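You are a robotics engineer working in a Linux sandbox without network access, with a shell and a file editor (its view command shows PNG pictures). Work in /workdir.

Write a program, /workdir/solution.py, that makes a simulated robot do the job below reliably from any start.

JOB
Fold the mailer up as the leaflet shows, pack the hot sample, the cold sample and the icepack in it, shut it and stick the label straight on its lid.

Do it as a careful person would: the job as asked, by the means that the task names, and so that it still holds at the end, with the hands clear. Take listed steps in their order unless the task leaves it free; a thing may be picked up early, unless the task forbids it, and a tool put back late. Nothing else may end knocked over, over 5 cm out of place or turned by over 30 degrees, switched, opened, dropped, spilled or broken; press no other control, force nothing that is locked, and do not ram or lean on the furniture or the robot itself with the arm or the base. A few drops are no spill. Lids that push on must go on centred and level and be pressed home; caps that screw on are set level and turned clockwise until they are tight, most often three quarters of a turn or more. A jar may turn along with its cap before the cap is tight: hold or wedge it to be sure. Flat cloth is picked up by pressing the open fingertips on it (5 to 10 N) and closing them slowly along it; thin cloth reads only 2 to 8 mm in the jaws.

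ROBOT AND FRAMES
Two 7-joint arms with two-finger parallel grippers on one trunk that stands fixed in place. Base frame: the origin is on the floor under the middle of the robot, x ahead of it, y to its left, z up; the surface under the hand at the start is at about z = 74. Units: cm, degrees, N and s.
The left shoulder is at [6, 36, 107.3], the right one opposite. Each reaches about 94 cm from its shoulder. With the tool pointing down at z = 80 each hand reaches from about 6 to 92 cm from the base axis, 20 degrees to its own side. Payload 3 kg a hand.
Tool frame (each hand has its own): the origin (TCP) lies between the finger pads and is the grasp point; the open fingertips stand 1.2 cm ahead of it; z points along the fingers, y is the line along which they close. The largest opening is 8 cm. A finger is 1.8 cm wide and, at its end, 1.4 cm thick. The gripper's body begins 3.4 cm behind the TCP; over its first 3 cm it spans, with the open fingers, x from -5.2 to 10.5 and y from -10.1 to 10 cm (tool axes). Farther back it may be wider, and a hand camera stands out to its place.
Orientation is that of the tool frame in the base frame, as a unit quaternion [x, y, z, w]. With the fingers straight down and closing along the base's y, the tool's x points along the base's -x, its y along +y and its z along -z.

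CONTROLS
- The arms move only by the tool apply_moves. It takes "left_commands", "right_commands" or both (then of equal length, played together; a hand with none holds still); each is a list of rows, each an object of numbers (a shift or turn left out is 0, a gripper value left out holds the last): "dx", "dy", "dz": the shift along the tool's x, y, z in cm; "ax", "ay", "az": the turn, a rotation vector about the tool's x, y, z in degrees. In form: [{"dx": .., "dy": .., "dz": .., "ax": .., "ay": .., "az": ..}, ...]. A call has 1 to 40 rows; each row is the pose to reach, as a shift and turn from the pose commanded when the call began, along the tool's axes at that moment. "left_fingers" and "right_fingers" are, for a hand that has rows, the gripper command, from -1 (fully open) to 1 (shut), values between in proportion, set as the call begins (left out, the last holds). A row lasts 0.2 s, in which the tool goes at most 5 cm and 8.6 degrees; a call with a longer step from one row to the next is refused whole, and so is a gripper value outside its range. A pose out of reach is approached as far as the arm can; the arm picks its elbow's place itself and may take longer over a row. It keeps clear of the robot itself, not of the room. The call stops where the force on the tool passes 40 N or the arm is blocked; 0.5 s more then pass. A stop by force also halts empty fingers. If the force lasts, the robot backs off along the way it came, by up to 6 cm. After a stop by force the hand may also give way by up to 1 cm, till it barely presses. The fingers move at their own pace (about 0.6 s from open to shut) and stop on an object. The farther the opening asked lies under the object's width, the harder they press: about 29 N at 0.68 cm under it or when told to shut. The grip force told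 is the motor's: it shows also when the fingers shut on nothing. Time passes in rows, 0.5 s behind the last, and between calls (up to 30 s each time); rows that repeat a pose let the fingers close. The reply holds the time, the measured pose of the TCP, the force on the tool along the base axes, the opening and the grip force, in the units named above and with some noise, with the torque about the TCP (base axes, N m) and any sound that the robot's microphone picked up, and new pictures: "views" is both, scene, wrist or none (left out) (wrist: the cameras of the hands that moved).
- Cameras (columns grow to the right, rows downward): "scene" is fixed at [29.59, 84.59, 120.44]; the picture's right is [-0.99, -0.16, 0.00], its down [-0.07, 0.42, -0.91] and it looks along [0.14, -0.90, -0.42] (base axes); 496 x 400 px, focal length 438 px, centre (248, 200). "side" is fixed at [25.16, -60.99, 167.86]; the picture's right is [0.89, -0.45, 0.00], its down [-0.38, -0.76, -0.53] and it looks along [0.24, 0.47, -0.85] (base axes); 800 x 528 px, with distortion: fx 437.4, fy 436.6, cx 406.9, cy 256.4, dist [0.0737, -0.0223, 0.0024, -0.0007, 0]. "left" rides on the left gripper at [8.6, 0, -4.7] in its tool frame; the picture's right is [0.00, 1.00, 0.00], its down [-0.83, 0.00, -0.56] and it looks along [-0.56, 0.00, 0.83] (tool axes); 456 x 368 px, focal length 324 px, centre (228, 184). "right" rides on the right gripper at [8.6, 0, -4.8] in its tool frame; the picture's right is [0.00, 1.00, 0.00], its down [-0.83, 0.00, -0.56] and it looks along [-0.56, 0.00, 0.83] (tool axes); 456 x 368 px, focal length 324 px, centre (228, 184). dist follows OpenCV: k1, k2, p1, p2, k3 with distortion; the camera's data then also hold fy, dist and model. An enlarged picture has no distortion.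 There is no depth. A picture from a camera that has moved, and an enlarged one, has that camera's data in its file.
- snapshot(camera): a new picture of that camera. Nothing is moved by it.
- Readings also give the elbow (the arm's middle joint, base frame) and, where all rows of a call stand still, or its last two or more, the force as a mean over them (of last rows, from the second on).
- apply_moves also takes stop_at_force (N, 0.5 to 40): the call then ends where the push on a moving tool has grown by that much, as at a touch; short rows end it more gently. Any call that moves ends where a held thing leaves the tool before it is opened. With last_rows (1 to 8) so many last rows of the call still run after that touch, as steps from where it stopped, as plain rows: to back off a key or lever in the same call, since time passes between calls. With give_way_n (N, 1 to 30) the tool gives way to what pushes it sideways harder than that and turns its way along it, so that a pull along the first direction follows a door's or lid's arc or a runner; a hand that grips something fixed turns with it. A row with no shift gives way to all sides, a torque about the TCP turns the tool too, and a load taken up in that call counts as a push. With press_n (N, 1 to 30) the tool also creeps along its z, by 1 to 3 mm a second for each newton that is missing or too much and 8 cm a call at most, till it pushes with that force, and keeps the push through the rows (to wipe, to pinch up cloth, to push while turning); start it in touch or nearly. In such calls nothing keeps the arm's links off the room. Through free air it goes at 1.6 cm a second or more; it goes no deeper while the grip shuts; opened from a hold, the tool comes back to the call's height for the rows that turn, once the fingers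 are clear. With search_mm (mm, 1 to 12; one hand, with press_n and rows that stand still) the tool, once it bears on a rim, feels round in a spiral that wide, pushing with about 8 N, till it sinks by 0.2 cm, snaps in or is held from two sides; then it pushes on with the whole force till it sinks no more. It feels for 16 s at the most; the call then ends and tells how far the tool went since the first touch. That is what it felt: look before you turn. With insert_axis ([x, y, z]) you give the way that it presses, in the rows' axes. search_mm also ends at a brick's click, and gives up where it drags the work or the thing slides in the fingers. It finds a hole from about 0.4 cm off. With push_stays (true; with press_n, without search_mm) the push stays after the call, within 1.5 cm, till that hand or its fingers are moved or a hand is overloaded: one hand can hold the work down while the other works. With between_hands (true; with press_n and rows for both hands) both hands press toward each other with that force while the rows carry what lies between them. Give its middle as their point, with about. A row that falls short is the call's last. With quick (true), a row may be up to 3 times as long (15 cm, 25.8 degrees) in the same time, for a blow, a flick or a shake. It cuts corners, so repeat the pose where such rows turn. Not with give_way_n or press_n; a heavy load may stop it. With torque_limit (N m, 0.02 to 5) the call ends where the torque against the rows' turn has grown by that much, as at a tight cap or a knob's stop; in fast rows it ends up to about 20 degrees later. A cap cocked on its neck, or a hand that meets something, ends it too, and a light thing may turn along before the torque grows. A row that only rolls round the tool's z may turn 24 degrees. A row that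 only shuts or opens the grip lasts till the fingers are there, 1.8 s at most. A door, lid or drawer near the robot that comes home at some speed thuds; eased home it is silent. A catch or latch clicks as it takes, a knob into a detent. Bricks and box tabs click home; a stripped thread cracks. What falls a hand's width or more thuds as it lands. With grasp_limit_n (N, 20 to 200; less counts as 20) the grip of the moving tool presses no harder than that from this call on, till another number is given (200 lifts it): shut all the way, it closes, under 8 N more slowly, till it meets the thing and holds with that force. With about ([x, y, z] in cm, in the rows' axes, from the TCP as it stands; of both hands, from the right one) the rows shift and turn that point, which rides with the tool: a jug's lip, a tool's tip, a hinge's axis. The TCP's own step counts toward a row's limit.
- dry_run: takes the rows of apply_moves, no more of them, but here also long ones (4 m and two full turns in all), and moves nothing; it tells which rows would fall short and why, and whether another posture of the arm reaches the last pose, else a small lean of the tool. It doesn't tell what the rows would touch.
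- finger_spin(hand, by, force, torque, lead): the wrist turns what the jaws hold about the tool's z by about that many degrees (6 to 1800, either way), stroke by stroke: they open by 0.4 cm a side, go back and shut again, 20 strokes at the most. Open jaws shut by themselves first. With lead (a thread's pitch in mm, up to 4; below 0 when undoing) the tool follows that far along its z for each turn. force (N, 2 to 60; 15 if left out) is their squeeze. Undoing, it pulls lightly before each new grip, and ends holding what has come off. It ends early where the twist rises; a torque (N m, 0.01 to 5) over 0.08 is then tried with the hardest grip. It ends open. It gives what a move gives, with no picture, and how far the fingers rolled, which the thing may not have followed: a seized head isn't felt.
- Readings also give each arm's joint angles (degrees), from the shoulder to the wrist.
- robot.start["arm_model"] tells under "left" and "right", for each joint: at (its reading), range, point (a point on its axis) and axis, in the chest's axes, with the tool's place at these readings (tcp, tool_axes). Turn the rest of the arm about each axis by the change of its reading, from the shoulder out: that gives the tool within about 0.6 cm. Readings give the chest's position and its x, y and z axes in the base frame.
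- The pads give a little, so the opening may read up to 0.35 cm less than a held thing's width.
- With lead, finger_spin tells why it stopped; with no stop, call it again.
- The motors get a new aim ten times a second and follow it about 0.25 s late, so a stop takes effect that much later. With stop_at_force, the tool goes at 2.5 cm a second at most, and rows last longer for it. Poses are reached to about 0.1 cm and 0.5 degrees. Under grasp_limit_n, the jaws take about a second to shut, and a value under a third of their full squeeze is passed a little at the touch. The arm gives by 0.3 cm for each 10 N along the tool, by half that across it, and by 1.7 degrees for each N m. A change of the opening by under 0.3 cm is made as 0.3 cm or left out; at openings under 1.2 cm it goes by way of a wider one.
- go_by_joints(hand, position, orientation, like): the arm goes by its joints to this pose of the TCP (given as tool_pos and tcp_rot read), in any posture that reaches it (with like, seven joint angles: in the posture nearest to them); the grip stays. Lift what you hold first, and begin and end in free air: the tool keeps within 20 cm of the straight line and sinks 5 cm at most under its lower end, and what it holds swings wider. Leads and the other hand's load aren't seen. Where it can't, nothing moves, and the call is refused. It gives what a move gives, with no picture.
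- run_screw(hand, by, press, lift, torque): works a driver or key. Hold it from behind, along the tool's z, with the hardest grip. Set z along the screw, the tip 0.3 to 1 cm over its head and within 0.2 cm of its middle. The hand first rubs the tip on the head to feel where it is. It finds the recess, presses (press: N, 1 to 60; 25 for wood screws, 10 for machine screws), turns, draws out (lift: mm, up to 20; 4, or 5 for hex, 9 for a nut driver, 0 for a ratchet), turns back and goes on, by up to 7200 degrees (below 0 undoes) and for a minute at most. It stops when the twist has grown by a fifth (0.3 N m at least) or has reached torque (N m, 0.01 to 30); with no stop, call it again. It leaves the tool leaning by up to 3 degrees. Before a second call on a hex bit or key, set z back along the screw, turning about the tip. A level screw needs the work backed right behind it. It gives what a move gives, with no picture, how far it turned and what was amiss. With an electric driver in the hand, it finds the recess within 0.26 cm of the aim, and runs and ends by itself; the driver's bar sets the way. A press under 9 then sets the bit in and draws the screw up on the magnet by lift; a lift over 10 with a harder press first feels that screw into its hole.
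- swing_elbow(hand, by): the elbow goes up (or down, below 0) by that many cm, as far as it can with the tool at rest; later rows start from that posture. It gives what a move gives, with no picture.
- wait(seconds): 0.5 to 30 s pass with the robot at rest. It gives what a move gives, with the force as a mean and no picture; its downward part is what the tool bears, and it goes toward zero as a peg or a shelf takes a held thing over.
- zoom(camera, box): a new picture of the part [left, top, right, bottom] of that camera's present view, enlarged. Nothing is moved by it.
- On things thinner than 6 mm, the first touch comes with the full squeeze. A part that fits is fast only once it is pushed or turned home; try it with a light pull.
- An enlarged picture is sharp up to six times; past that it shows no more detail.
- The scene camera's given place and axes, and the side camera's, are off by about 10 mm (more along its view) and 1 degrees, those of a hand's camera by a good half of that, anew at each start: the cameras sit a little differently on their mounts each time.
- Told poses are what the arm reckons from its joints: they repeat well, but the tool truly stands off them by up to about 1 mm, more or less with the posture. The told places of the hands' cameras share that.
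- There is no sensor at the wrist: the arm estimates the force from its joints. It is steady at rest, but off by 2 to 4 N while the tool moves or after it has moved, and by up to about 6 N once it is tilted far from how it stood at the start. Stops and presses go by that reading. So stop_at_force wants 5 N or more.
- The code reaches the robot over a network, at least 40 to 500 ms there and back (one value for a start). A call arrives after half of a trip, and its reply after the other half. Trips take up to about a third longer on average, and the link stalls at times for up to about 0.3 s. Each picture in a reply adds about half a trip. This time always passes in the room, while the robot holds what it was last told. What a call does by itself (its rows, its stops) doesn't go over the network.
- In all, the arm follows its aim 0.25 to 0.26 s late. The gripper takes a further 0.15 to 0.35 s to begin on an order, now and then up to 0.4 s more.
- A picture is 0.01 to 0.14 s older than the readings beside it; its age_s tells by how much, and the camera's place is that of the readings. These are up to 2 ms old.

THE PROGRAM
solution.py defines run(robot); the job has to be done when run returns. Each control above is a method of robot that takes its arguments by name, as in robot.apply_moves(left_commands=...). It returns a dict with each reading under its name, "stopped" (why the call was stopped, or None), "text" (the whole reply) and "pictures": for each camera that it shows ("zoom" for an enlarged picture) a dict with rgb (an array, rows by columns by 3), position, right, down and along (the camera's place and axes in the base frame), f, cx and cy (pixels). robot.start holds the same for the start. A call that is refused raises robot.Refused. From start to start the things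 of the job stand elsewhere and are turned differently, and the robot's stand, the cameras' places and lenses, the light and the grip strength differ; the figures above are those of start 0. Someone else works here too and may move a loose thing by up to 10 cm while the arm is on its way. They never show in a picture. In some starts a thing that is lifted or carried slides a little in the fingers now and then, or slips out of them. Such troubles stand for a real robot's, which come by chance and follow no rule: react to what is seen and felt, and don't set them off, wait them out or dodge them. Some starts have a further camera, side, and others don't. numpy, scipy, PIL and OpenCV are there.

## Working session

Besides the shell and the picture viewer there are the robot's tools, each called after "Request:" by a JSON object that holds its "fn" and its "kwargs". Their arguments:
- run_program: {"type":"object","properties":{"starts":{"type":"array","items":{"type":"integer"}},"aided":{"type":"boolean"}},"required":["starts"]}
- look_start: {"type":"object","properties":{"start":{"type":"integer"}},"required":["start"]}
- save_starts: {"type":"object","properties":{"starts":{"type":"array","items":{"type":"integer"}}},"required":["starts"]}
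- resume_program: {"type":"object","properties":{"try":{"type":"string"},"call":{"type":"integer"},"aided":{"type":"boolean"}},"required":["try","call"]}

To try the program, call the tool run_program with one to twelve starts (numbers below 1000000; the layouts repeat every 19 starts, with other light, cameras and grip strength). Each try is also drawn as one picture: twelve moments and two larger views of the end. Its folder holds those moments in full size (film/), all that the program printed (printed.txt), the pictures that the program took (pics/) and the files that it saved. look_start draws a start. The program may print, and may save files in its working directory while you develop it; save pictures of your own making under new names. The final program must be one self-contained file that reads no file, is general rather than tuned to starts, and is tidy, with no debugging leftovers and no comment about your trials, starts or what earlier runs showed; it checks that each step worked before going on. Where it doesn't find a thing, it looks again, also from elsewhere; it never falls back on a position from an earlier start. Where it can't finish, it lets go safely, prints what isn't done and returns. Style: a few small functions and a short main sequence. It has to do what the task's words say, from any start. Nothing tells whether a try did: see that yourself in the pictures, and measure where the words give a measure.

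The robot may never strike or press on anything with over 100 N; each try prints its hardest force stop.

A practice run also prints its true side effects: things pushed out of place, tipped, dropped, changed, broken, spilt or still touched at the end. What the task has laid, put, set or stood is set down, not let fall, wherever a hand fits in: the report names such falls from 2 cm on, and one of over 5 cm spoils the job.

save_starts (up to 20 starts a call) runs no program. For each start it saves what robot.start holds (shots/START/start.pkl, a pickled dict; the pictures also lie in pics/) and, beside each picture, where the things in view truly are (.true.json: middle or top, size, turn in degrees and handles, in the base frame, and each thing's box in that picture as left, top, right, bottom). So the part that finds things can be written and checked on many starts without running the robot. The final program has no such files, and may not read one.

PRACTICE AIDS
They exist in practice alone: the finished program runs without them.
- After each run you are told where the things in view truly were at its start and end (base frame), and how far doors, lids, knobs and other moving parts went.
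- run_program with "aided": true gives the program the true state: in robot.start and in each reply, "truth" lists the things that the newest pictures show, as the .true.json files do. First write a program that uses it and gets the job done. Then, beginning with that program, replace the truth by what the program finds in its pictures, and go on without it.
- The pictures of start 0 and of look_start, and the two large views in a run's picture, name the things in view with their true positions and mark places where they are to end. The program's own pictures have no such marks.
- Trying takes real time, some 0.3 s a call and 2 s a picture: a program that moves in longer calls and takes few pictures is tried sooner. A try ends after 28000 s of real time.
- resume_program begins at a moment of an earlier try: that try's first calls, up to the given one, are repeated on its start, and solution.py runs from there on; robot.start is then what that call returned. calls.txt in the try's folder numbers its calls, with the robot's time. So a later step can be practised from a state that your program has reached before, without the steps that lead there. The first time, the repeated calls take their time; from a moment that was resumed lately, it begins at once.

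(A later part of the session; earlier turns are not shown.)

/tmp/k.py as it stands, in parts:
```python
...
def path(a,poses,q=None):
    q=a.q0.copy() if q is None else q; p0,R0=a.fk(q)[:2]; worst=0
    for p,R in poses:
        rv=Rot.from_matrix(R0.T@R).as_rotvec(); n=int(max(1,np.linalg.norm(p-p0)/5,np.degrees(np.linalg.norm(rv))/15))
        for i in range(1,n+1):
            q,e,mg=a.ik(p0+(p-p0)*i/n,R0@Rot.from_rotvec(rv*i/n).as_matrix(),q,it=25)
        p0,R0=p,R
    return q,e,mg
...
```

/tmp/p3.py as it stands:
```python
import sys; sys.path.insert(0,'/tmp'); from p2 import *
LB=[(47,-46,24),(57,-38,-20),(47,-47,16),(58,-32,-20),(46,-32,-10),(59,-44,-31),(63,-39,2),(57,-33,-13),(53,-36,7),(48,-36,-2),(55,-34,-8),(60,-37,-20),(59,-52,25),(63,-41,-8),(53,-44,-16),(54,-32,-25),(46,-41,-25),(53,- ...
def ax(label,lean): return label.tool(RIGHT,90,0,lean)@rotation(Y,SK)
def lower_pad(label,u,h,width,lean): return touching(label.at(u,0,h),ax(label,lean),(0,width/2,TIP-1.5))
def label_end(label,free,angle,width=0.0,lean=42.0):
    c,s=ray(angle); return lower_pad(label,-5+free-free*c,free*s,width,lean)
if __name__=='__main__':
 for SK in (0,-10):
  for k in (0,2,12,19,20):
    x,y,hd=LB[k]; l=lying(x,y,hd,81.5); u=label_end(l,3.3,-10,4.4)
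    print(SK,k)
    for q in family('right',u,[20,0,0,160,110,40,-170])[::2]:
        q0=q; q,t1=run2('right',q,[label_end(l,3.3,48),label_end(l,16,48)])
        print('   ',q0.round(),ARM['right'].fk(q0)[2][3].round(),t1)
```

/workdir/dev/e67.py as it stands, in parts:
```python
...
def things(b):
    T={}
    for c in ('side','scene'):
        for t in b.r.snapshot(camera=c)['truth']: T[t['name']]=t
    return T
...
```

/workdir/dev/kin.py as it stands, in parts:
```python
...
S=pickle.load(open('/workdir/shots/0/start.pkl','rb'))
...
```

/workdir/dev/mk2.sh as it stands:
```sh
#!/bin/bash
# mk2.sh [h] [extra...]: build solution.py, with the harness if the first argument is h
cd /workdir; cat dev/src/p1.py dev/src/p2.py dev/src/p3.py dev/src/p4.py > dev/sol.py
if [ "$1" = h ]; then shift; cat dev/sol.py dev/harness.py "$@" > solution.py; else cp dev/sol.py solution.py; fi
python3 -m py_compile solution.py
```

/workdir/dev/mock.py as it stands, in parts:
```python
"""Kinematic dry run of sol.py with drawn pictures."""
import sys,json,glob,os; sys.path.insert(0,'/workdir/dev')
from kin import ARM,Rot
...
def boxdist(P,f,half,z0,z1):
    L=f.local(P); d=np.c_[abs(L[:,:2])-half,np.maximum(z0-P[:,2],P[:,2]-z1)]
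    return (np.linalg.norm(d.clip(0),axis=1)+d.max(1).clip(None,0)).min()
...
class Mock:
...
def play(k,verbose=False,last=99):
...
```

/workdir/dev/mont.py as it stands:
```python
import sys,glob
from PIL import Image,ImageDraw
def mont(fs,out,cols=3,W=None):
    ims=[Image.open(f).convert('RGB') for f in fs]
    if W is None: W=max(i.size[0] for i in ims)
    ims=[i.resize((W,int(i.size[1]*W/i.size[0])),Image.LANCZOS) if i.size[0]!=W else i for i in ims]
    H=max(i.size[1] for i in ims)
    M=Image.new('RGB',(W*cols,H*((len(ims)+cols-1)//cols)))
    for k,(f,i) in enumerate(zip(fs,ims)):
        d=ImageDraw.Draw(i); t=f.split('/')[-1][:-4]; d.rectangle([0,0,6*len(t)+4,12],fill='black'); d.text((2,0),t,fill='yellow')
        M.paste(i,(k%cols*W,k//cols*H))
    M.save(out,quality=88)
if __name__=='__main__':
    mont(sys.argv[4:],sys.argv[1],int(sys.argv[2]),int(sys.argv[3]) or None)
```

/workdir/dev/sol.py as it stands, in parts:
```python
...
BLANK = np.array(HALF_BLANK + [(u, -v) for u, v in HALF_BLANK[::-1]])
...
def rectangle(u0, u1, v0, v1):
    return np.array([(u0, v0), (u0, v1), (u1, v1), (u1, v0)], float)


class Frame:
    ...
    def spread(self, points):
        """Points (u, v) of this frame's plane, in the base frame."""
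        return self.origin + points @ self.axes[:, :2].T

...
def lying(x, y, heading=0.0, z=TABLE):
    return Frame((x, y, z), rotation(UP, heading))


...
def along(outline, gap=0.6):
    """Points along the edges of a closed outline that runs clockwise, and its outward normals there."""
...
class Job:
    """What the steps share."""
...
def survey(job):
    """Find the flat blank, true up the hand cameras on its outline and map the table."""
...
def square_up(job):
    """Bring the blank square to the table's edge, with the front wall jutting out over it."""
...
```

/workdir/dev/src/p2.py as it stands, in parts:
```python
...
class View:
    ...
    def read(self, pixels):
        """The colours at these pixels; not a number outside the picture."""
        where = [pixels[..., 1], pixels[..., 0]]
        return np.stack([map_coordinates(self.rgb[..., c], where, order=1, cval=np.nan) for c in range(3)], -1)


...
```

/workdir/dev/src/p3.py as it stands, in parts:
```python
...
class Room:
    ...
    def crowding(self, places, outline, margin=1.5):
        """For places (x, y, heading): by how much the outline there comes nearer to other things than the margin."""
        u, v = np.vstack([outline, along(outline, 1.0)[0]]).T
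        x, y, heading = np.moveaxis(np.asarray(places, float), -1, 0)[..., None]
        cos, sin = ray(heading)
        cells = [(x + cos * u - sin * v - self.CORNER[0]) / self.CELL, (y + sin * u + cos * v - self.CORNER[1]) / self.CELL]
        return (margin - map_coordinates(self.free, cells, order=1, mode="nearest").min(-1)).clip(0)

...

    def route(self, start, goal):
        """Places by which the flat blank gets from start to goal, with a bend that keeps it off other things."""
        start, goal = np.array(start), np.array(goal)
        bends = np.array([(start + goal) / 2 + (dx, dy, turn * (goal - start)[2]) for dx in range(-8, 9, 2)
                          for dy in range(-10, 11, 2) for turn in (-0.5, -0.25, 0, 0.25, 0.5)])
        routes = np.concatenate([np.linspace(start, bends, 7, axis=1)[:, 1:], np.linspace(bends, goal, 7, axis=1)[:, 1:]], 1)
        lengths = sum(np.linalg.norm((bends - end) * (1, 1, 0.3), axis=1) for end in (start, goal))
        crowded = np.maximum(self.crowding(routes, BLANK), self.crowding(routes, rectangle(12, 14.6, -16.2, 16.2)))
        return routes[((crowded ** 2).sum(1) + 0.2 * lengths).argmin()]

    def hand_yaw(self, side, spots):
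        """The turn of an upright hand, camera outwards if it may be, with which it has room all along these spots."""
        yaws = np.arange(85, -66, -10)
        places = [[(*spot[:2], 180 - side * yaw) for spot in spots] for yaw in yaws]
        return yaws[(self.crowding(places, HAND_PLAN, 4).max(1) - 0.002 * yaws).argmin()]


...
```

View /workdir/runs/096_start1/film.png

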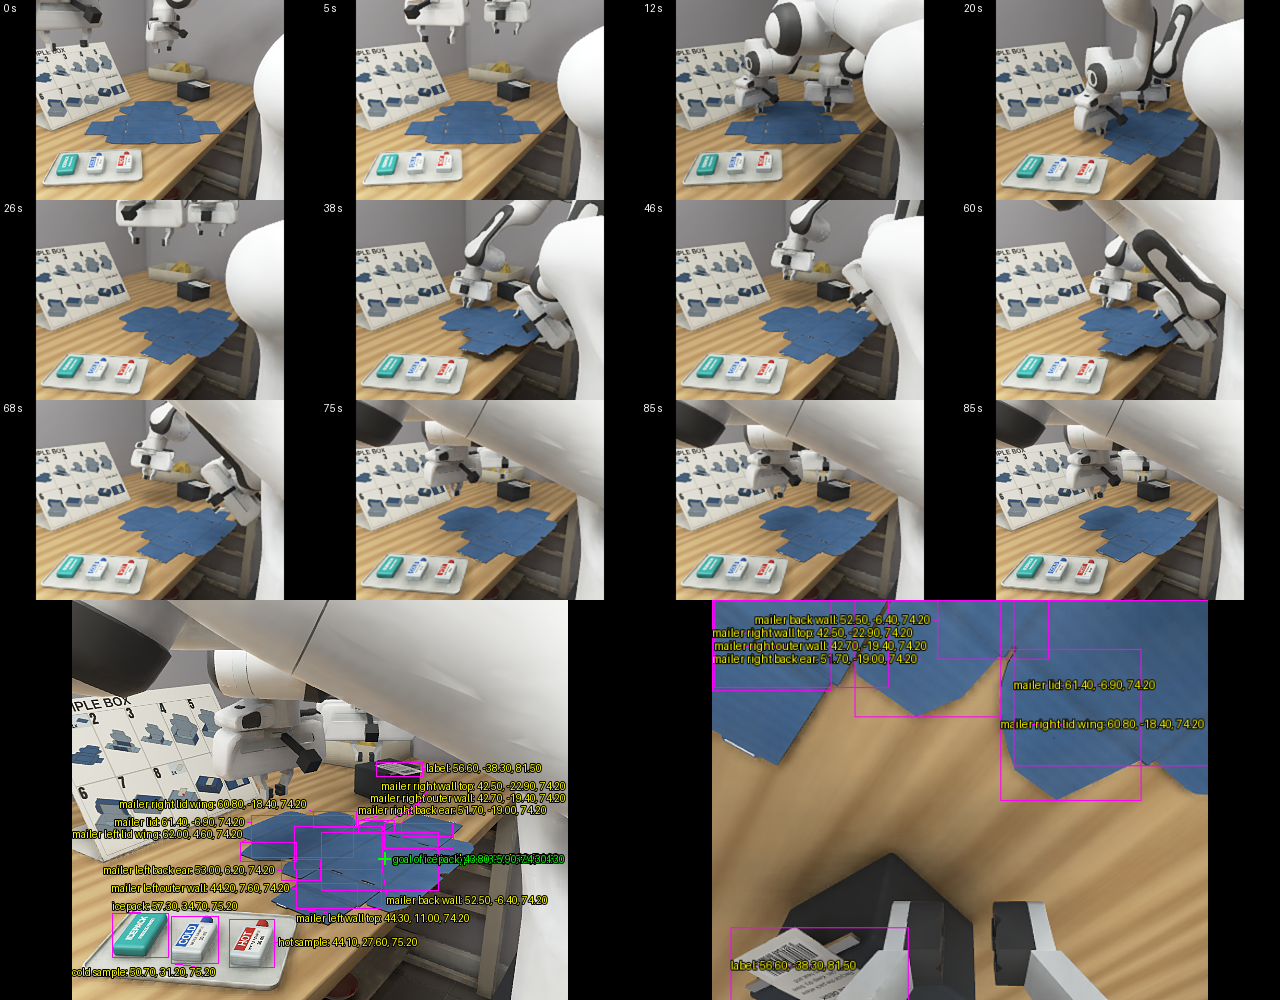

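```bash
cd /workdir; for s in 12 1; do sed -n 1,24p runs/096_start$s/log.txt | grep -E "t=" | cut -c1-330 | sed -E 's/ (square_up|raise_walls|locate_blank|survey):[0-9]+//' ; done; OMP_NUM_THREADS=1 python3 - <<'E'
import sys; sys.path.insert(0,'dev')
import mock
for k in (1,12,13,14,17,0): mock.play(k,False,2)
E
```

```text
  2 t=2.1 L* F[0, -1, -1] o8.0 q[12, -13, 7, 109, 9, 106, 19] e35 R* F[1, 0, 0] o8.0 q[6, -13, 11, 110, 10, 106, 18] e-34   
  5 t=5.8 slanted_views:475 L* F[0, 0, -1] o8.0 q[20, 9, 14, 108, -4, 65, -50] e30 R* F[0, 0, 0] o8.0 q[6, -8, -4, 128, -3, 60, -82] e-36   
STEP 0 find the mailer call=7 t=5.8 box[-0.  -0.1  0.1] -0.1 tilt0  (np.float64(33.5), np.float64(52.4), np.float64(-16.0))
  10 t=12.0 shove:552 L* F[0, -2, -1] o0.0 q[36, 35, -5, 96, 4, 50, 95] e22 R* F[-2, 0, 0] o0.0 q[8, 25, -1, 112, 0, 43, -78] e-33  box[-0.  -0.1  0.1] -0.1 tilt0 
  11 t=13.2 shove:553 L* F[-1, -1, 1] o0.0 q[36, 49, -4, 93, 5, 38, 94] e19 R* F[-2, 1, 0] o0.0 q[7, 40, 0, 110, 0, 30, -78] e-33  box[-0.  -0.1  0.1] -0.1 tilt0 
  14 t=15.3 shove:555 L* F[0, -1, 1] o0.0 q[36, 50, -4, 93, 5, 38, 94] e19 R* F[-2, -1, -1] o0.0 q[7, 42, 0, 110, 0, 29, -78] e-33  box[-0.  -0.1  0.1] -0.1 tilt0 
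  15 t=19.0 shove:556 L* F[-2, 0, -1] o0.0 q[33, 36, -4, 120, 6, 23, 89] e23 R* F[-1, 0, -2] o0.0 q[18, 32, 0, 130, 1, 18, -68] e-29  box[-9.5  9.6  0.2] -7.1 tilt0 
  16 t=20.2 shove:557 L* F[0, -2, 0] o0.0 q[36, 18, -7, 123, 4, 39, 91] e27 R* F[-2, 0, -2] o0.0 q[18, 12, 0, 133, 0, 35, -67] e-32  box[-9.5  9.6  0.2] -7.1 tilt0 
  17 t=24.7 slanted_views:475 L* F[0, -2, 0] o8.0 q[30, -12, -2, 134, -2, 60, -56] e36 R* F[0, 1, -2] o7.97 q[16, -20, -1, 141, -2, 60, -69] e-37  box[ 0.2 -0.9  0.2] 0.0 tilt0 
  20 t=28.2 pinch_front_wall:586 L* F[-1, -1, 0] o8.0 q[75, 23, -26, 146, -55, 4, 17] e18 R* F[-1, 0, 1] o0.0 q[12, 47, 6, 99, 34, 33, -103] e-29  box[ 0.1 -0.2  0.2] -0.3 tilt0 
  23 t=30.9 pinch_front_wall:589 L F[0, -1, 0] o8.0 R* F[-6, -1, 9] o0.0 q[12, 48, 6, 98, 34, 33, -103] e-29  box[ 0.1 -0.2  0.2] -0.3 tilt0 
  24 t=32.3 pinch_front_wall:590 L* F[0, -1, -1] o8.0 q[78, 31, -29, 143, -57, -1, 21] e15 R F[-4, -1, 9] o0.0  box[ 0.1 -0.2  0.2] -0.3 tilt0 
  25 t=37.4 pinch_front_wall:591 L* F[0, -1, -2] o8.0 q[132, 56, -70, 148, -58, -10, 47] e10 R F[0, 0, 7] o0.0 B=2 lid=3 tuck=2 box[0.5 0.1 2. ] -1.3 tilt8 
  26 t=39.7 pinch:211 pinch_front_wall:593 L* F[6, -2, -2] o0.27 q[132, 57, -70, 148, -57, -10, 47] e10 R F[-3, 0, 8] o0.0 B=6 F=32 lid=4 box[0.4 0.2 2.2] -1.3 tilt12 
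  27 t=44.6 L* F[-4, -8, 3] o0.27 q[43, 37, -14, 92, 22, 79, -70] e20 R F[-3, 2, 8] o0.0 B=106 F=10 lid=2 box[ 2.6  0.5 -0. ] -2.3 tilt108 
  28 t=46.7 L F[-2, 1, 5] o0.26 R* F[0, 0, -1] o0.0 q[-2, 17, -1, 121, 32, 48, -116] e-37 B=106 F=12 box[ 3.2  0.5 -0.2] -0.3 tilt106 
  29 t=50.0 L* F[3, -5, 13] o0.27 q[26, 80, -4, 25, 28, 123, -61] e22 R F[-1, 2, -1] o0.0 B=138 F=4 Low=-3 lid=3 box[ 3.1  0.7 -1.8] -0.3 tilt141 !!['left hand out of reach, approached as far as the arm can: row 13 (row 13: the arm is stretched; short by 0.3 cm and 1.0 degrees)']
  30 t=50.8 L* F[3, -6, 14] o0.27 q[26, 79, -3, 26, 27, 122, -62] e22 R* F[-1, 2, -1] o0.0 q[-2, 17, -1, 121, 32, 48, -116] e-37 B=138 F=4 Low=-3 lid=3 box[ 3.1  0.7 -1.8] -0.3 tilt141 !!['left hand out of reach, approached as far as the arm can: row 1 (row 1: the arm is stretched; short by 0.8 cm and 1.0 degrees
  31 t=57.4 L* F[-2, 2, 24] o0.26 q[62, 23, -11, 142, 13, 16, -50] e19 R F[0, 1, 0] o0.0 B=62 F=89 box[0.3 0.4 0.1] 0.7 tilt0 
STEP 1 fold up the front and back walls call=31 t=57.4 box[0.3 0.4 0.1] 0.7 tilt0 B=62 F=89 (np.float64(33.5), np.float64(42.8), np.float64(-6.2))
  2 t=2.2 L* F[1, -2, -2] o8.02 q[9, -13, 9, 109, 9, 106, 18] e35 R* F[1, -1, 0] o8.02 q[11, -13, 7, 110, 9, 106, 19] e-35   
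  5 t=5.4 slanted_views:475 L* F[0, 0, 0] o8.02 q[14, 1, 9, 118, -2, 62, -62] e33 R* F[1, -1, 0] o8.02 q[13, -4, 0, 123, -2, 61, -70] e-34   
STEP 0 find the mailer call=7 t=5.4 box[-0.1  0.   0.1] 0.4 tilt0  (np.float64(33.5), np.float64(55.3), np.float64(0.8))
  10 t=11.0 shove:552 L* F[0, -1, -1] o0.0 q[29, 57, 0, 56, 0, 67, 24] e21 R* F[2, -1, 0] o0.0 q[18, 7, 4, 140, -1, 33, 87] e-32  box[-0.1  0.   0.1] 0.4 tilt0 
  11 t=12.4 shove:553 L* F[1, 0, 1] o0.0 q[28, 71, 0, 51, 0, 58, 24] e20 R* F[2, -1, -1] o0.0 q[19, 27, 2, 138, -3, 15, 88] e-29  box[-0.1  0.   0.1] 0.4 tilt0 
  14 t=14.1 shove:555 L* F[0, -1, 3] o0.0 q[28, 72, 0, 50, 0, 58, 24] e20 R* F[1, 0, 0] o0.0 q[19, 29, 2, 137, -3, 14, 88] e-28  box[-0.1  0.   0.1] 0.4 tilt0 
  15 t=20.3 shove:556 L* F[-3, 1, 5] o0.0 q[29, 37, 0, 119, 0, 24, 25] e23 R* F[2, 0, 0] o0.0 q[15, 31, 1, 131, -2, 18, 83] e-30  box[-12.9  -6.7   0.2] 53.4 tilt0 
  16 t=21.5 shove:557 L* F[-1, -1, -1] o0.0 q[29, 19, 1, 122, 0, 39, 25] e27 R* F[1, 0, 0] o0.0 q[14, 12, 2, 133, -1, 35, 82] e-32  box[-12.9  -6.7   0.2] 53.4 tilt0 
  17 t=26.1 slanted_views:475 L* F[0, 0, -1] o8.02 q[25, -12, 4, 132, -1, 60, -55] e35 R* F[2, 0, -1] o8.02 q[17, -21, -4, 142, -4, 60, -70] e-37  box[-0.3  1.1  0.2] -1.0 tilt0 
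  20 t=29.4 pinch_front_wall:586 L* F[-1, -1, 2] o8.02 q[69, 22, -21, 145, -64, 5, 22] e19 R* F[1, -3, -1] o0.0 q[12, 46, 6, 100, 36, 32, -103] e-29  box[-0.1  0.1  0.2] 0.2 tilt0 
  23 t=31.8 pinch_front_wall:589 L F[-1, 0, 2] o8.02 R* F[1, 0, 8] o0.0 q[12, 47, 6, 100, 36, 31, -103] e-29  box[0.  0.1 0.2] 0.2 tilt0 
  24 t=33.2 pinch_front_wall:590 L* F[-1, 0, 2] o8.02 q[72, 30, -25, 142, -68, 1, 28] e16 R F[1, 1, 8] o0.0  box[ 0.  -0.   0.2] 0.2 tilt0 
  25 t=38.2 pinch_front_wall:591 L* F[-2, 0, 2] o8.02 q[101, 26, -43, 143, -101, 21, 71] e16 R F[5, -2, 8] o0.0 B=2 lid=3 tuck=3 box[0.4 0.1 2.1] 0.2 tilt8 
  26 t=40.4 pinch:211 pinch_front_wall:593 L* F[-1, -1, 3] o0.72 q[102, 26, -43, 143, -102, 22, 72] e16 R F[4, -2, 8] o0.0 B=8 F=15 lid=5 tuck=2 box[0.5 0.1 2.7] 0.2 tilt15 
  27 t=42.8 withdraw:234 L* F[-2, 0, 3] o2.2 q[106, 3, -46, 152, -90, 35, 51] e28 R F[4, -3, 8] o0.0  box[0.2 0.2 0.2] 0.2 tilt0 
  28 t=46.2 withdraw:234 L F[-2, 0, 3] o2.2 R* F[2, -3, -2] o1.48 q[12, 32, 4, 106, 31, 40, -97] e-31  box[0.2 0.2 0.2] 0.2 tilt0 
  29 t=48.4 slanted_views:475 L* F[-1, 0, 0] o8.02 q[103, -34, -66, 131, -34, 70, -30] e49 R* F[1, -1, -1] o8.02 q[15, -21, -1, 142, -2, 60, -69] e-37  box[0.2 0.2 0.2] 0.2 tilt0 
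1: edge 33/33.0 [(42, -8.0), (42, -8.0), (42, -8.0), (42, -8.0), (42, -8.0)] t=60 calls=17 flapgap [1.5 0.9 0.9 0.7] shovegap 4.0>0.3 | 1 reachL -0.9 raise_walls:618 
12: edge 33/33.0 [(42, -6.0), (42, -6.0), (42, -6.0), (42, -6.0), (42, -6.0)] t=59 calls=17 flapgap [1.8 1.5 1.5 0.3] shovegap 5.5>1.2 |  
13: edge 33/33.0 [(42, -0.0), (42, -0.0), (42, -0.0), (42, -0.0), (42, -0.0)] t=55 calls=17 flapgap [ 2.4  1.7  1.7 -2.8] shovegap 3.0>1.2 | 1 tray 0.3 shove:556 
14: edge 23/23.0 [(32, -2.0), (32, -2.0), (32, -2.0), (32, -2.0), (32, -2.0)] t=58 calls=17 flapgap [ 0.6  3.3  3.3 -0.1] shovegap 0.7>0.6 |  
17: edge 33/33.0 [(42, -0.0), (42, -0.0), (42, -0.0), (42, -0.0), (42, -0.0)] t=58 calls=17 flapgap [ 2.1  1.4  1.4 -2.3] shovegap 3.2>1.0 |  
0: edge 23/23.0 [(32, -0.5), (32, -0.5), (32, -0.5), (32, -0.5), (32, -0.5)] t=59 calls=17 flapgap [ 1.6  1.2  1.2 -0.6] shovegap 0.3>0.8 |  
```

```bash
cd /workdir; cat > dev/routeplot.py <<'E'
import sys; sys.path.insert(0,'/workdir/dev')
import mock, sol as S, numpy as np, cv2
from sol import lying,BLANK,rectangle
tiles=[]
for k in map(int,sys.argv[1:]):
    m=mock.Mock(k); job=m.job=S.Job(m); m.step=0; S.survey(job)
    got={}
    def fake(job,goal):
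        got['goal']=goal; raise StopIteration
    sh=S.shove; S.shove=fake
    try: S.square_up(job)
    except StopIteration: pass
    S.shove=sh; goal=got['goal']
    route=job.room.route((job.box.x,job.box.y,job.box.heading),(goal.x+1.5,goal.y,0))
    im=np.full((400,520,3),255,np.uint8); P=lambda p:np.int32(np.c_[260-4.3*p[:,1],400-4.3*(p[:,0]-5)])
    fr=job.room.free; ii,jj=np.nonzero(fr<0); q=P(np.c_[5+ii*.25,-60+jj*.25]); ok=(q[:,0]>=0)&(q[:,0]<520)&(q[:,1]>=0)&(q[:,1]<400); im[q[ok,1],q[ok,0]]=200
    for f,h in((m.tray,(7.5,12)),(m.feeder,(5.9,6))): cv2.polylines(im,[P(f.spread(rectangle(-h[0],h[0],-h[1],h[1])))],1,(0,0,255))
    for p in route: cv2.polylines(im,[P(lying(*p).spread(BLANK))],1,(200,200,120))
    cv2.polylines(im,[P(job.box.spread(BLANK))],1,(255,0,0)); cv2.polylines(im,[P(goal.spread(BLANK))],1,(0,140,0))
    g=[min(mock.boxdist(lying(*p).spread(S.along(BLANK)[0])+0.1*S.UP,f,h,70,80) for f,h in((m.tray,(7.5,12)),(m.feeder,(5.9,6)))) for p in [(job.box.x,job.box.y,job.box.heading),*route,(goal.x,goal.y,0)]]
    print(k,goal.x,goal.y,route[5].round(0),np.round(g,1))
    cv2.putText(im,str(k),(5,20),0,0.7,(0,0,0)); tiles.append(im)
while len(tiles)%3: tiles.append(tiles[0]*0)
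cv2.imwrite('/tmp/m.jpg',np.vstack([np.hstack(tiles[i:i+3]) for i in range(0,len(tiles),3)]))
E
OMP_NUM_THREADS=1 python3 dev/routeplot.py 1 12 13 14 17 0
```

```text
1 42.2 -8.0 [ 45.  -8. -27.] [4.  3.6 3.  2.3 2.4 2.5 2.  0.5 0.3 0.7 0.8 0.8 0.6 1.5]
12 42.2 -6.0 [ 44. -11.   2.] [5.5 6.9 7.1 6.8 6.5 6.2 5.9 5.1 4.3 3.5 2.8 2.  1.2 1.8]
13 42.2 0.0 [44. -7. 21.] [3.  3.4 4.  3.6 2.9 2.4 2.1 2.2 2.4 2.7 3.1 2.8 1.2 2.4]
14 32.2 -2.0 [33. -3.  0.] [0.7 1.2 1.7 2.2 2.8 2.8 1.3 1.2 1.  0.9 0.8 0.7 0.6 0.6]
17 42.2 0.0 [45. -6. 10.] [3.2 3.6 4.  4.3 4.7 5.1 5.4 5.4 4.5 3.6 2.7 1.8 1.  2. ]
0 32.2 -0.5 [35. -4. -7.] [0.3 0.9 1.4 1.6 1.7 2.  2.7 2.4 2.1 1.8 1.4 1.1 0.8 1.6]
```

View /tmp/m.jpg

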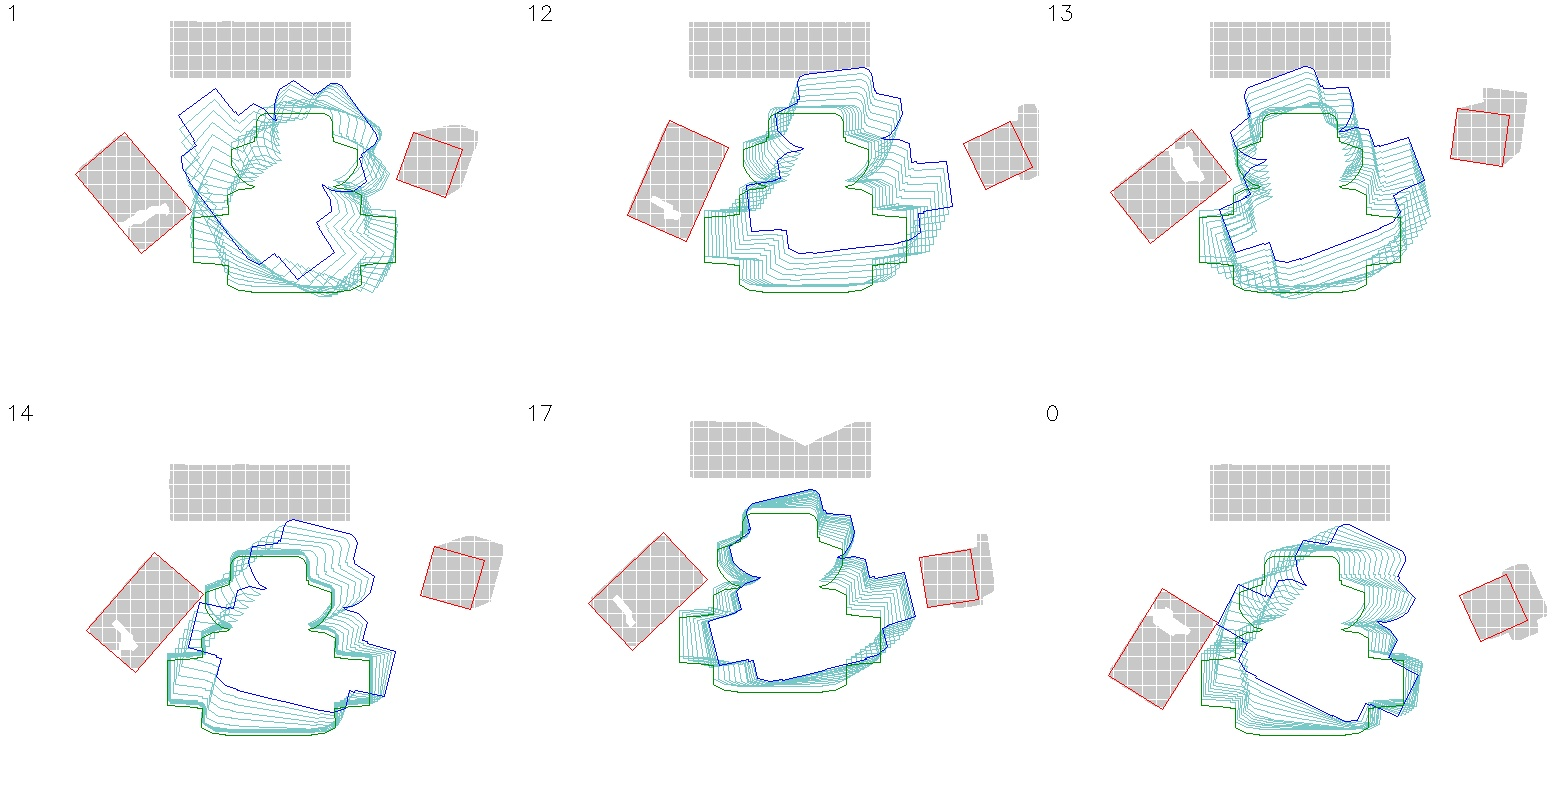

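```bash
cd /workdir; cp -r dev/src dev/src_096; python3 - <<'E'
import re
p='dev/src/p3.py'; s=open(p).read()
old=s[s.index('    def route(self'):s.index('    def hand_yaw')]
new='''    def route(self, start, goal):
        """Places by which the flat blank gets from start to goal, with a bend that keeps it off other things."""
        start, goal = np.array(start), np.array(goal)
        bends = np.array([(start + goal) / 2 + (dx, dy, turn * (goal - start)[2]) for dx in range(-8, 9, 2)
                          for dy in range(-12, 11, 2) for turn in (-0.5, -0.25, 0, 0.25, 0.5)])
        routes = np.hstack([np.linspace(*leg, 9, axis=1)[:, 1:] for leg in ((start, bends), (bends, goal))])
        lengths = sum(np.linalg.norm((bends - end) * (1, 1, 0.3), axis=1) for end in (start, goal))
        crowded = np.maximum(self.crowding(routes, BLANK, 2.5), self.crowding(routes, rectangle(12, 14.6, -16.2, 16.2)))
        return routes[((crowded ** 2).sum(1) + 0.2 * lengths).argmin()]

'''
open(p,'w').write(s.replace(old,new))
E
dev/mk2.sh; sed -i 's/route\[5\]/route[7]/' dev/routeplot.py; OMP_NUM_THREADS=1 python3 dev/routeplot.py 1 12 13 14 17 0
```

```text
1 42.2 -8.0 [ 41. -12. -14.] [4.  3.6 2.9 2.3 3.  2.5 1.4 1.8 1.6 2.6 3.6 3.5 2.9 2.3 1.8 1.2 0.6 1.5]
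12 42.2 -6.0 [ 42. -15.   0.] [ 5.5  6.2  6.9  7.6  8.3  9.1  9.5  9.8 10.2  9.1  7.9  6.8  5.7  4.6  3.5  2.3  1.2  1.8]
13 42.2 0.0 [40. -7. 21.] [3.  3.3 4.  3.2 2.4 1.8 1.5 1.3 2.  1.4 1.4 1.6 1.7 2.1 2.7 2.8 1.2 2.4]
14 32.2 -2.0 [ 29.  -7. -11.] [0.7 1.6 2.5 3.4 4.3 5.2 6.1 7.  7.9 7.3 6.6 5.9 4.8 3.7 2.7 1.6 0.6 0.6]
17 42.2 0.0 [45. -8. 14.] [3.2 3.2 3.3 3.3 3.3 3.3 3.3 3.3 3.4 4.4 5.4 5.7 4.7 3.7 2.8 1.9 1.  2. ]
0 32.2 -0.5 [29. -8.  0.] [ 0.3  1.6  2.6  3.5  4.2  5.5  7.   8.5 10.1  9.   7.8  6.6  5.5  4.3  3.2  2.   0.8  1.6]
```

View /tmp/m.jpg

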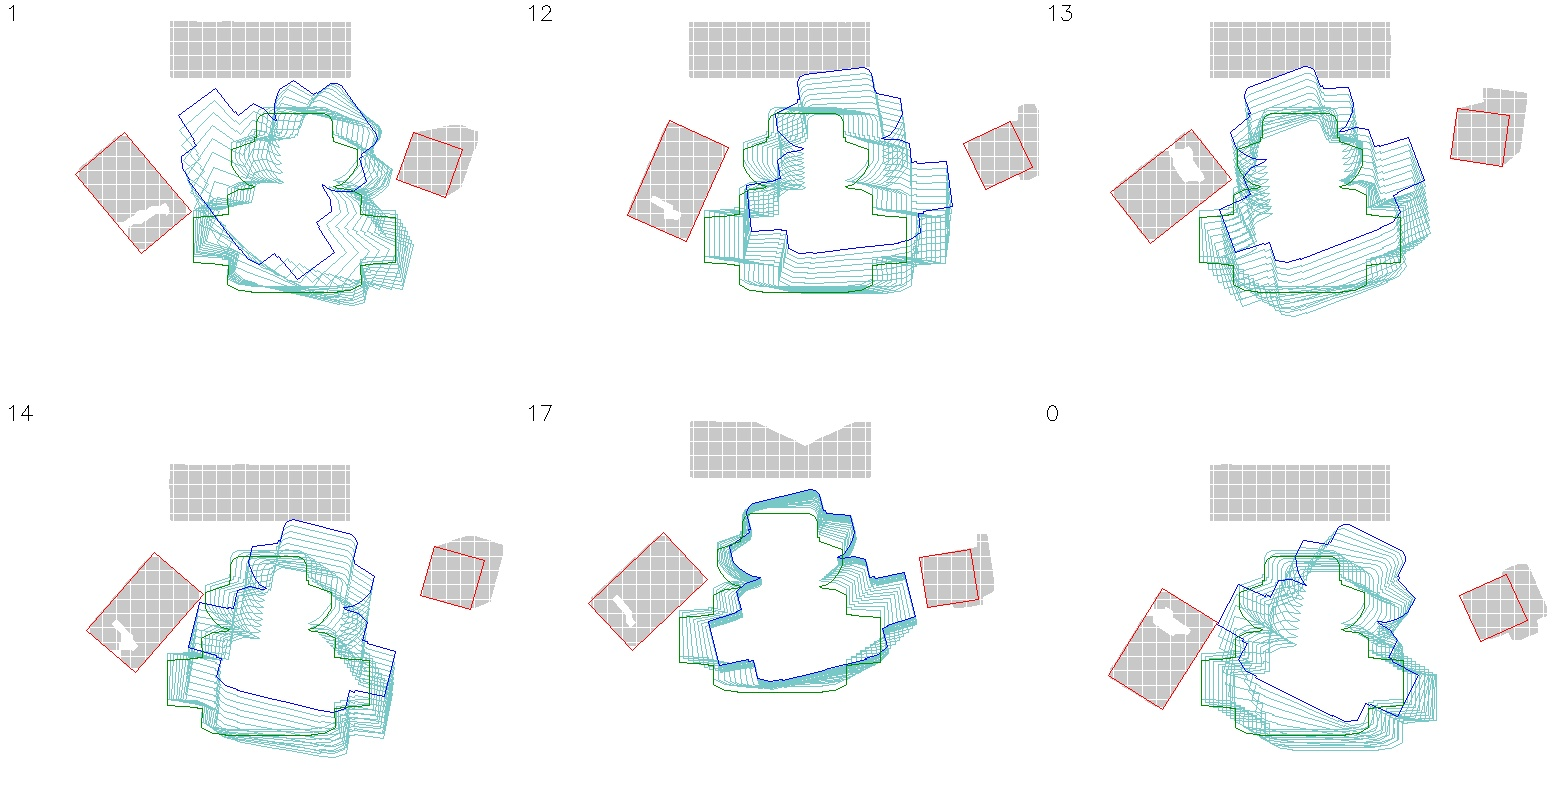

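```bash
cd /workdir; ls runs/096_start16/pics | grep -E "^2[3-9]" | grep png | tr '\n' ' '; sed -n '/STEP 12/,$p' runs/096_start16/log.txt | cut -c1-250 | sed -E 's/(B|F|L[a-z]+|R[a-z]+|lid|tuck)=-?[0-9]+ ?//g'; python3 dev/mont.py /tmp/m.jpg 4 456 $(ls runs/096_start16/pics/2[4-8]*_{left,right}.png | sort) 
```

```text
230_left.png 230_right.png 231_left.png 231_right.png 232_left.png 232_right.png 233_left.png 233_right.png 234_left.png 234_right.png 235_left.png 235_right.png 236_left.png 236_right.png 238_left.png 238_right.png 239_left.png 239_right.png 240_left.png 240_right.png 241_left.png 241_right.png 244_left.png 245_left.png 246_scene.png 247_side.png 249_right.png 251_right.png 259_right.png 262_scene.png 263_side.png 265_left.png 275_scene.png 276_side.png 285_left.png 286_right.png 287_left.png 288_right.png 289_scene.png 290_side.png STEP 12 shut the lid call=213 t=387.5 box[-0.2  0.1  0.1] 0.2 tilt0 col[-0.  -0.4  1.1]/0/0 (np.float64(23.5), np.float64(46.2), np.float64(0.4))
  216 t=390.8 search:534 peel_label:1018 L F[-1, 0, 0] o7.0 R* F[-1, 2, 1] o8.0 q[15, 9, -21, 102, 0, 98, -7] e-36  
   find label [ 46.07 -41.23 155.  ] 0.9 err[-0.13 -0.03  0.  ]
  218 t=394.4 peel_label:1023 L F[0, 0, 1] o7.0 R* F[0, 0, -1] o4.4 q[10, -4, -9, 165, -118, 32, 54] e-36  
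   find label [ 46.45 -41.3  -25.  ] 0.88 err[ 0.25 -0.1   0.  ]
  220 t=395.9 peel_label:1028 L F[0, 0, 0] o7.0 R* F[0, 0, -1] o4.4 q[8, 6, -10, 159, -127, 32, 61] e-36  
  221 t=397.8 peel_label:1029 L F[0, -1, 0] o7.0 R* F[0, 0, -3] o4.4 q[8, 2, -10, 160, -124, 30, 57] e-36  
  222 t=399.5 peel_label:1031 L F[0, -1, 0] o7.0 R* F[0, 0, -2] o2.8 q[8, 2, -10, 160, -124, 30, 57] e-36  
  223 t=401.4 peel_label:1031 L F[0, -1, 0] o7.0 R* F[-1, 0, -1] o1.3 q[8, 1, -10, 161, -124, 31, 57] e-36  
  224 t=403.4 peel_label:1031 L F[0, -1, 0] o7.0 R* F[-1, -1, 0] o0.04 q[8, 2, -10, 161, -124, 31, 58] e-36  
  225 t=406.7 peel_label:1032 L F[1, 0, 1] o7.0 R* F[-1, -1, -2] o0.04 q[6, -8, -12, 161, -113, 26, 40] e-37  
  226 t=408.4 peel_label:1033 L F[1, -1, 1] o7.0 R* F[0, -1, -2] o0.04 q[4, -13, -12, 160, -104, 25, 27] e-38  
  228 t=410.4 peel_label:1036 L F[0, 0, 1] o7.0 R* F[-1, 0, 0] o0.04 q[11, -16, -13, 149, -39, 48, -7] e-38  
STEP 13 peel off the label call=228 t=410.4  (np.float64(23.5), np.float64(46.2), np.float64(0.4))
  231 t=414.4 stick_label:1049 L F[0, 0, 0] o7.0 R* F[-1, 0, 1] o0.04 q[25, 0, 1, 133, 0, 47, -25] e-32  
   fit [46.21  0.42  1.81] 1.0 err[ 0.21 -0.08 -0.19]
  233 t=417.9 stick_label:1058 L F[1, 1, 1] o7.0 R* F[0, -2, -2] o0.04 q[38, 11, 11, 138, -84, 42, 34] e-26  
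  234 t=423.3 stick_label:1060 L F[1, 0, 1] o7.0 R* F[-2, -1, -1] o0.04 q[43, 19, 8, 138, -91, 43, 45] e-23  
  235 t=425.6 stick_label:1061 L F[1, 0, 1] o7.0 R* F[0, 2, -1] o4.16 q[9, 24, 31, 133, -20, 29, -37] e-29  
  236 t=427.1 stick_label:1062 L F[0, 0, 1] o7.0 R* F[-4, -2, 9] o4.08 q[7, 25, 32, 132, -18, 31, -40] e-29  
  237 t=428.6 stick_label:1064 L F[1, 0, 1] o7.0 R* F[2, 2, 7] o5.52 q[8, 25, 32, 133, -18, 30, -38] e-29  
  238 t=430.2 stick_label:1064 L F[1, 0, 0] o7.0 R* F[0, 1, 7] o6.84 q[8, 24, 31, 134, -19, 28, -37] e-29  
  239 t=431.8 stick_label:1064 L F[0, 0, 1] o7.0 R* F[2, 1, 6] o7.98 q[10, 23, 30, 136, -20, 27, -35] e-29  
  240 t=433.1 stick_label:1065 L F[0, 0, 2] o7.0 R* F[-1, 1, 0] o7.96 q[2, 9, 40, 136, -5, 39, -46] e-30  
STEP 14 stick the label on call=240 t=433.1  lab[-0.  -1.1  6.4]/-81/2 (np.float64(23.5), np.float64(46.2), np.float64(0.4))
  243 t=435.6 regroup:218 press_label:1075 L F[0, 2, 1] o7.0 R* F[-1, 0, 0] o7.96 q[36, 15, 2, 126, 0, 40, -53] e-26  
  244 t=437.5 press_label:1077 L F[0, 2, 2] o7.0 R* F[0, 0, 0] o0.0 q[36, 25, 2, 126, -2, 30, -52] e-23  
  245 t=440.0 press_label:1078 L F[0, 2, 2] o7.0 R* F[0, -1, 0] o0.0 q[36, 25, 2, 126, -2, 30, -52] e-23  
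  246 t=441.5 press_label:1077 L F[1, 2, 1] o7.0 R* F[-1, 1, 0] o0.0 q[37, 22, 3, 131, -2, 27, -50] e-24  
  247 t=444.0 press_label:1078 L F[1, 2, 1] o7.0 R* F[-1, -1, 0] o0.0 q[37, 22, 3, 131, -2, 27, -50] e-24  
  248 t=445.5 press_label:1077 L F[2, 1, 0] o7.0 R* F[-3, 1, 1] o0.0 q[39, 19, 4, 136, -3, 25, -47] e-24  
  249 t=448.0 press_label:1078 L F[1, 1, 0] o7.0 R* F[-1, 0, 0] o0.0 q[39, 19, 4, 136, -3, 25, -47] e-24  
  250 t=450.2 press_label:1079 L F[0, 0, 1] o7.0 R* F[0, -1, 0] o8.0 q[29, -27, -13, 149, 7, 53, -72] e-41  
   fit [46.82  0.63  2.01] 0.91 err[0.82 0.13 0.01]
   find label [46.26 -0.74 12.01] 0.9 err[-0.04 -0.04  1.01]
FAILED press the label on Trouble('the label does not lie straight on the lid') 
STEP 15 press the label on call=254 t=450.2  lab[-0.6 -1.3  6.4]/-81/2 (np.float64(23.5), np.float64(46.8), np.float64(0.6))
  257 t=454.1 withdraw:234 L* F[1, 0, -1] o8.0 q[15, -29, -2, 147, 12, 59, -78] e38 R F[-2, 0, 0] o8.0  
  258 t=456.2 withdraw:234 L F[0, -1, -1] o8.0 R* F[-1, 0, 1] o8.0 q[28, -29, -13, 147, 6, 58, -72] e-42  
```

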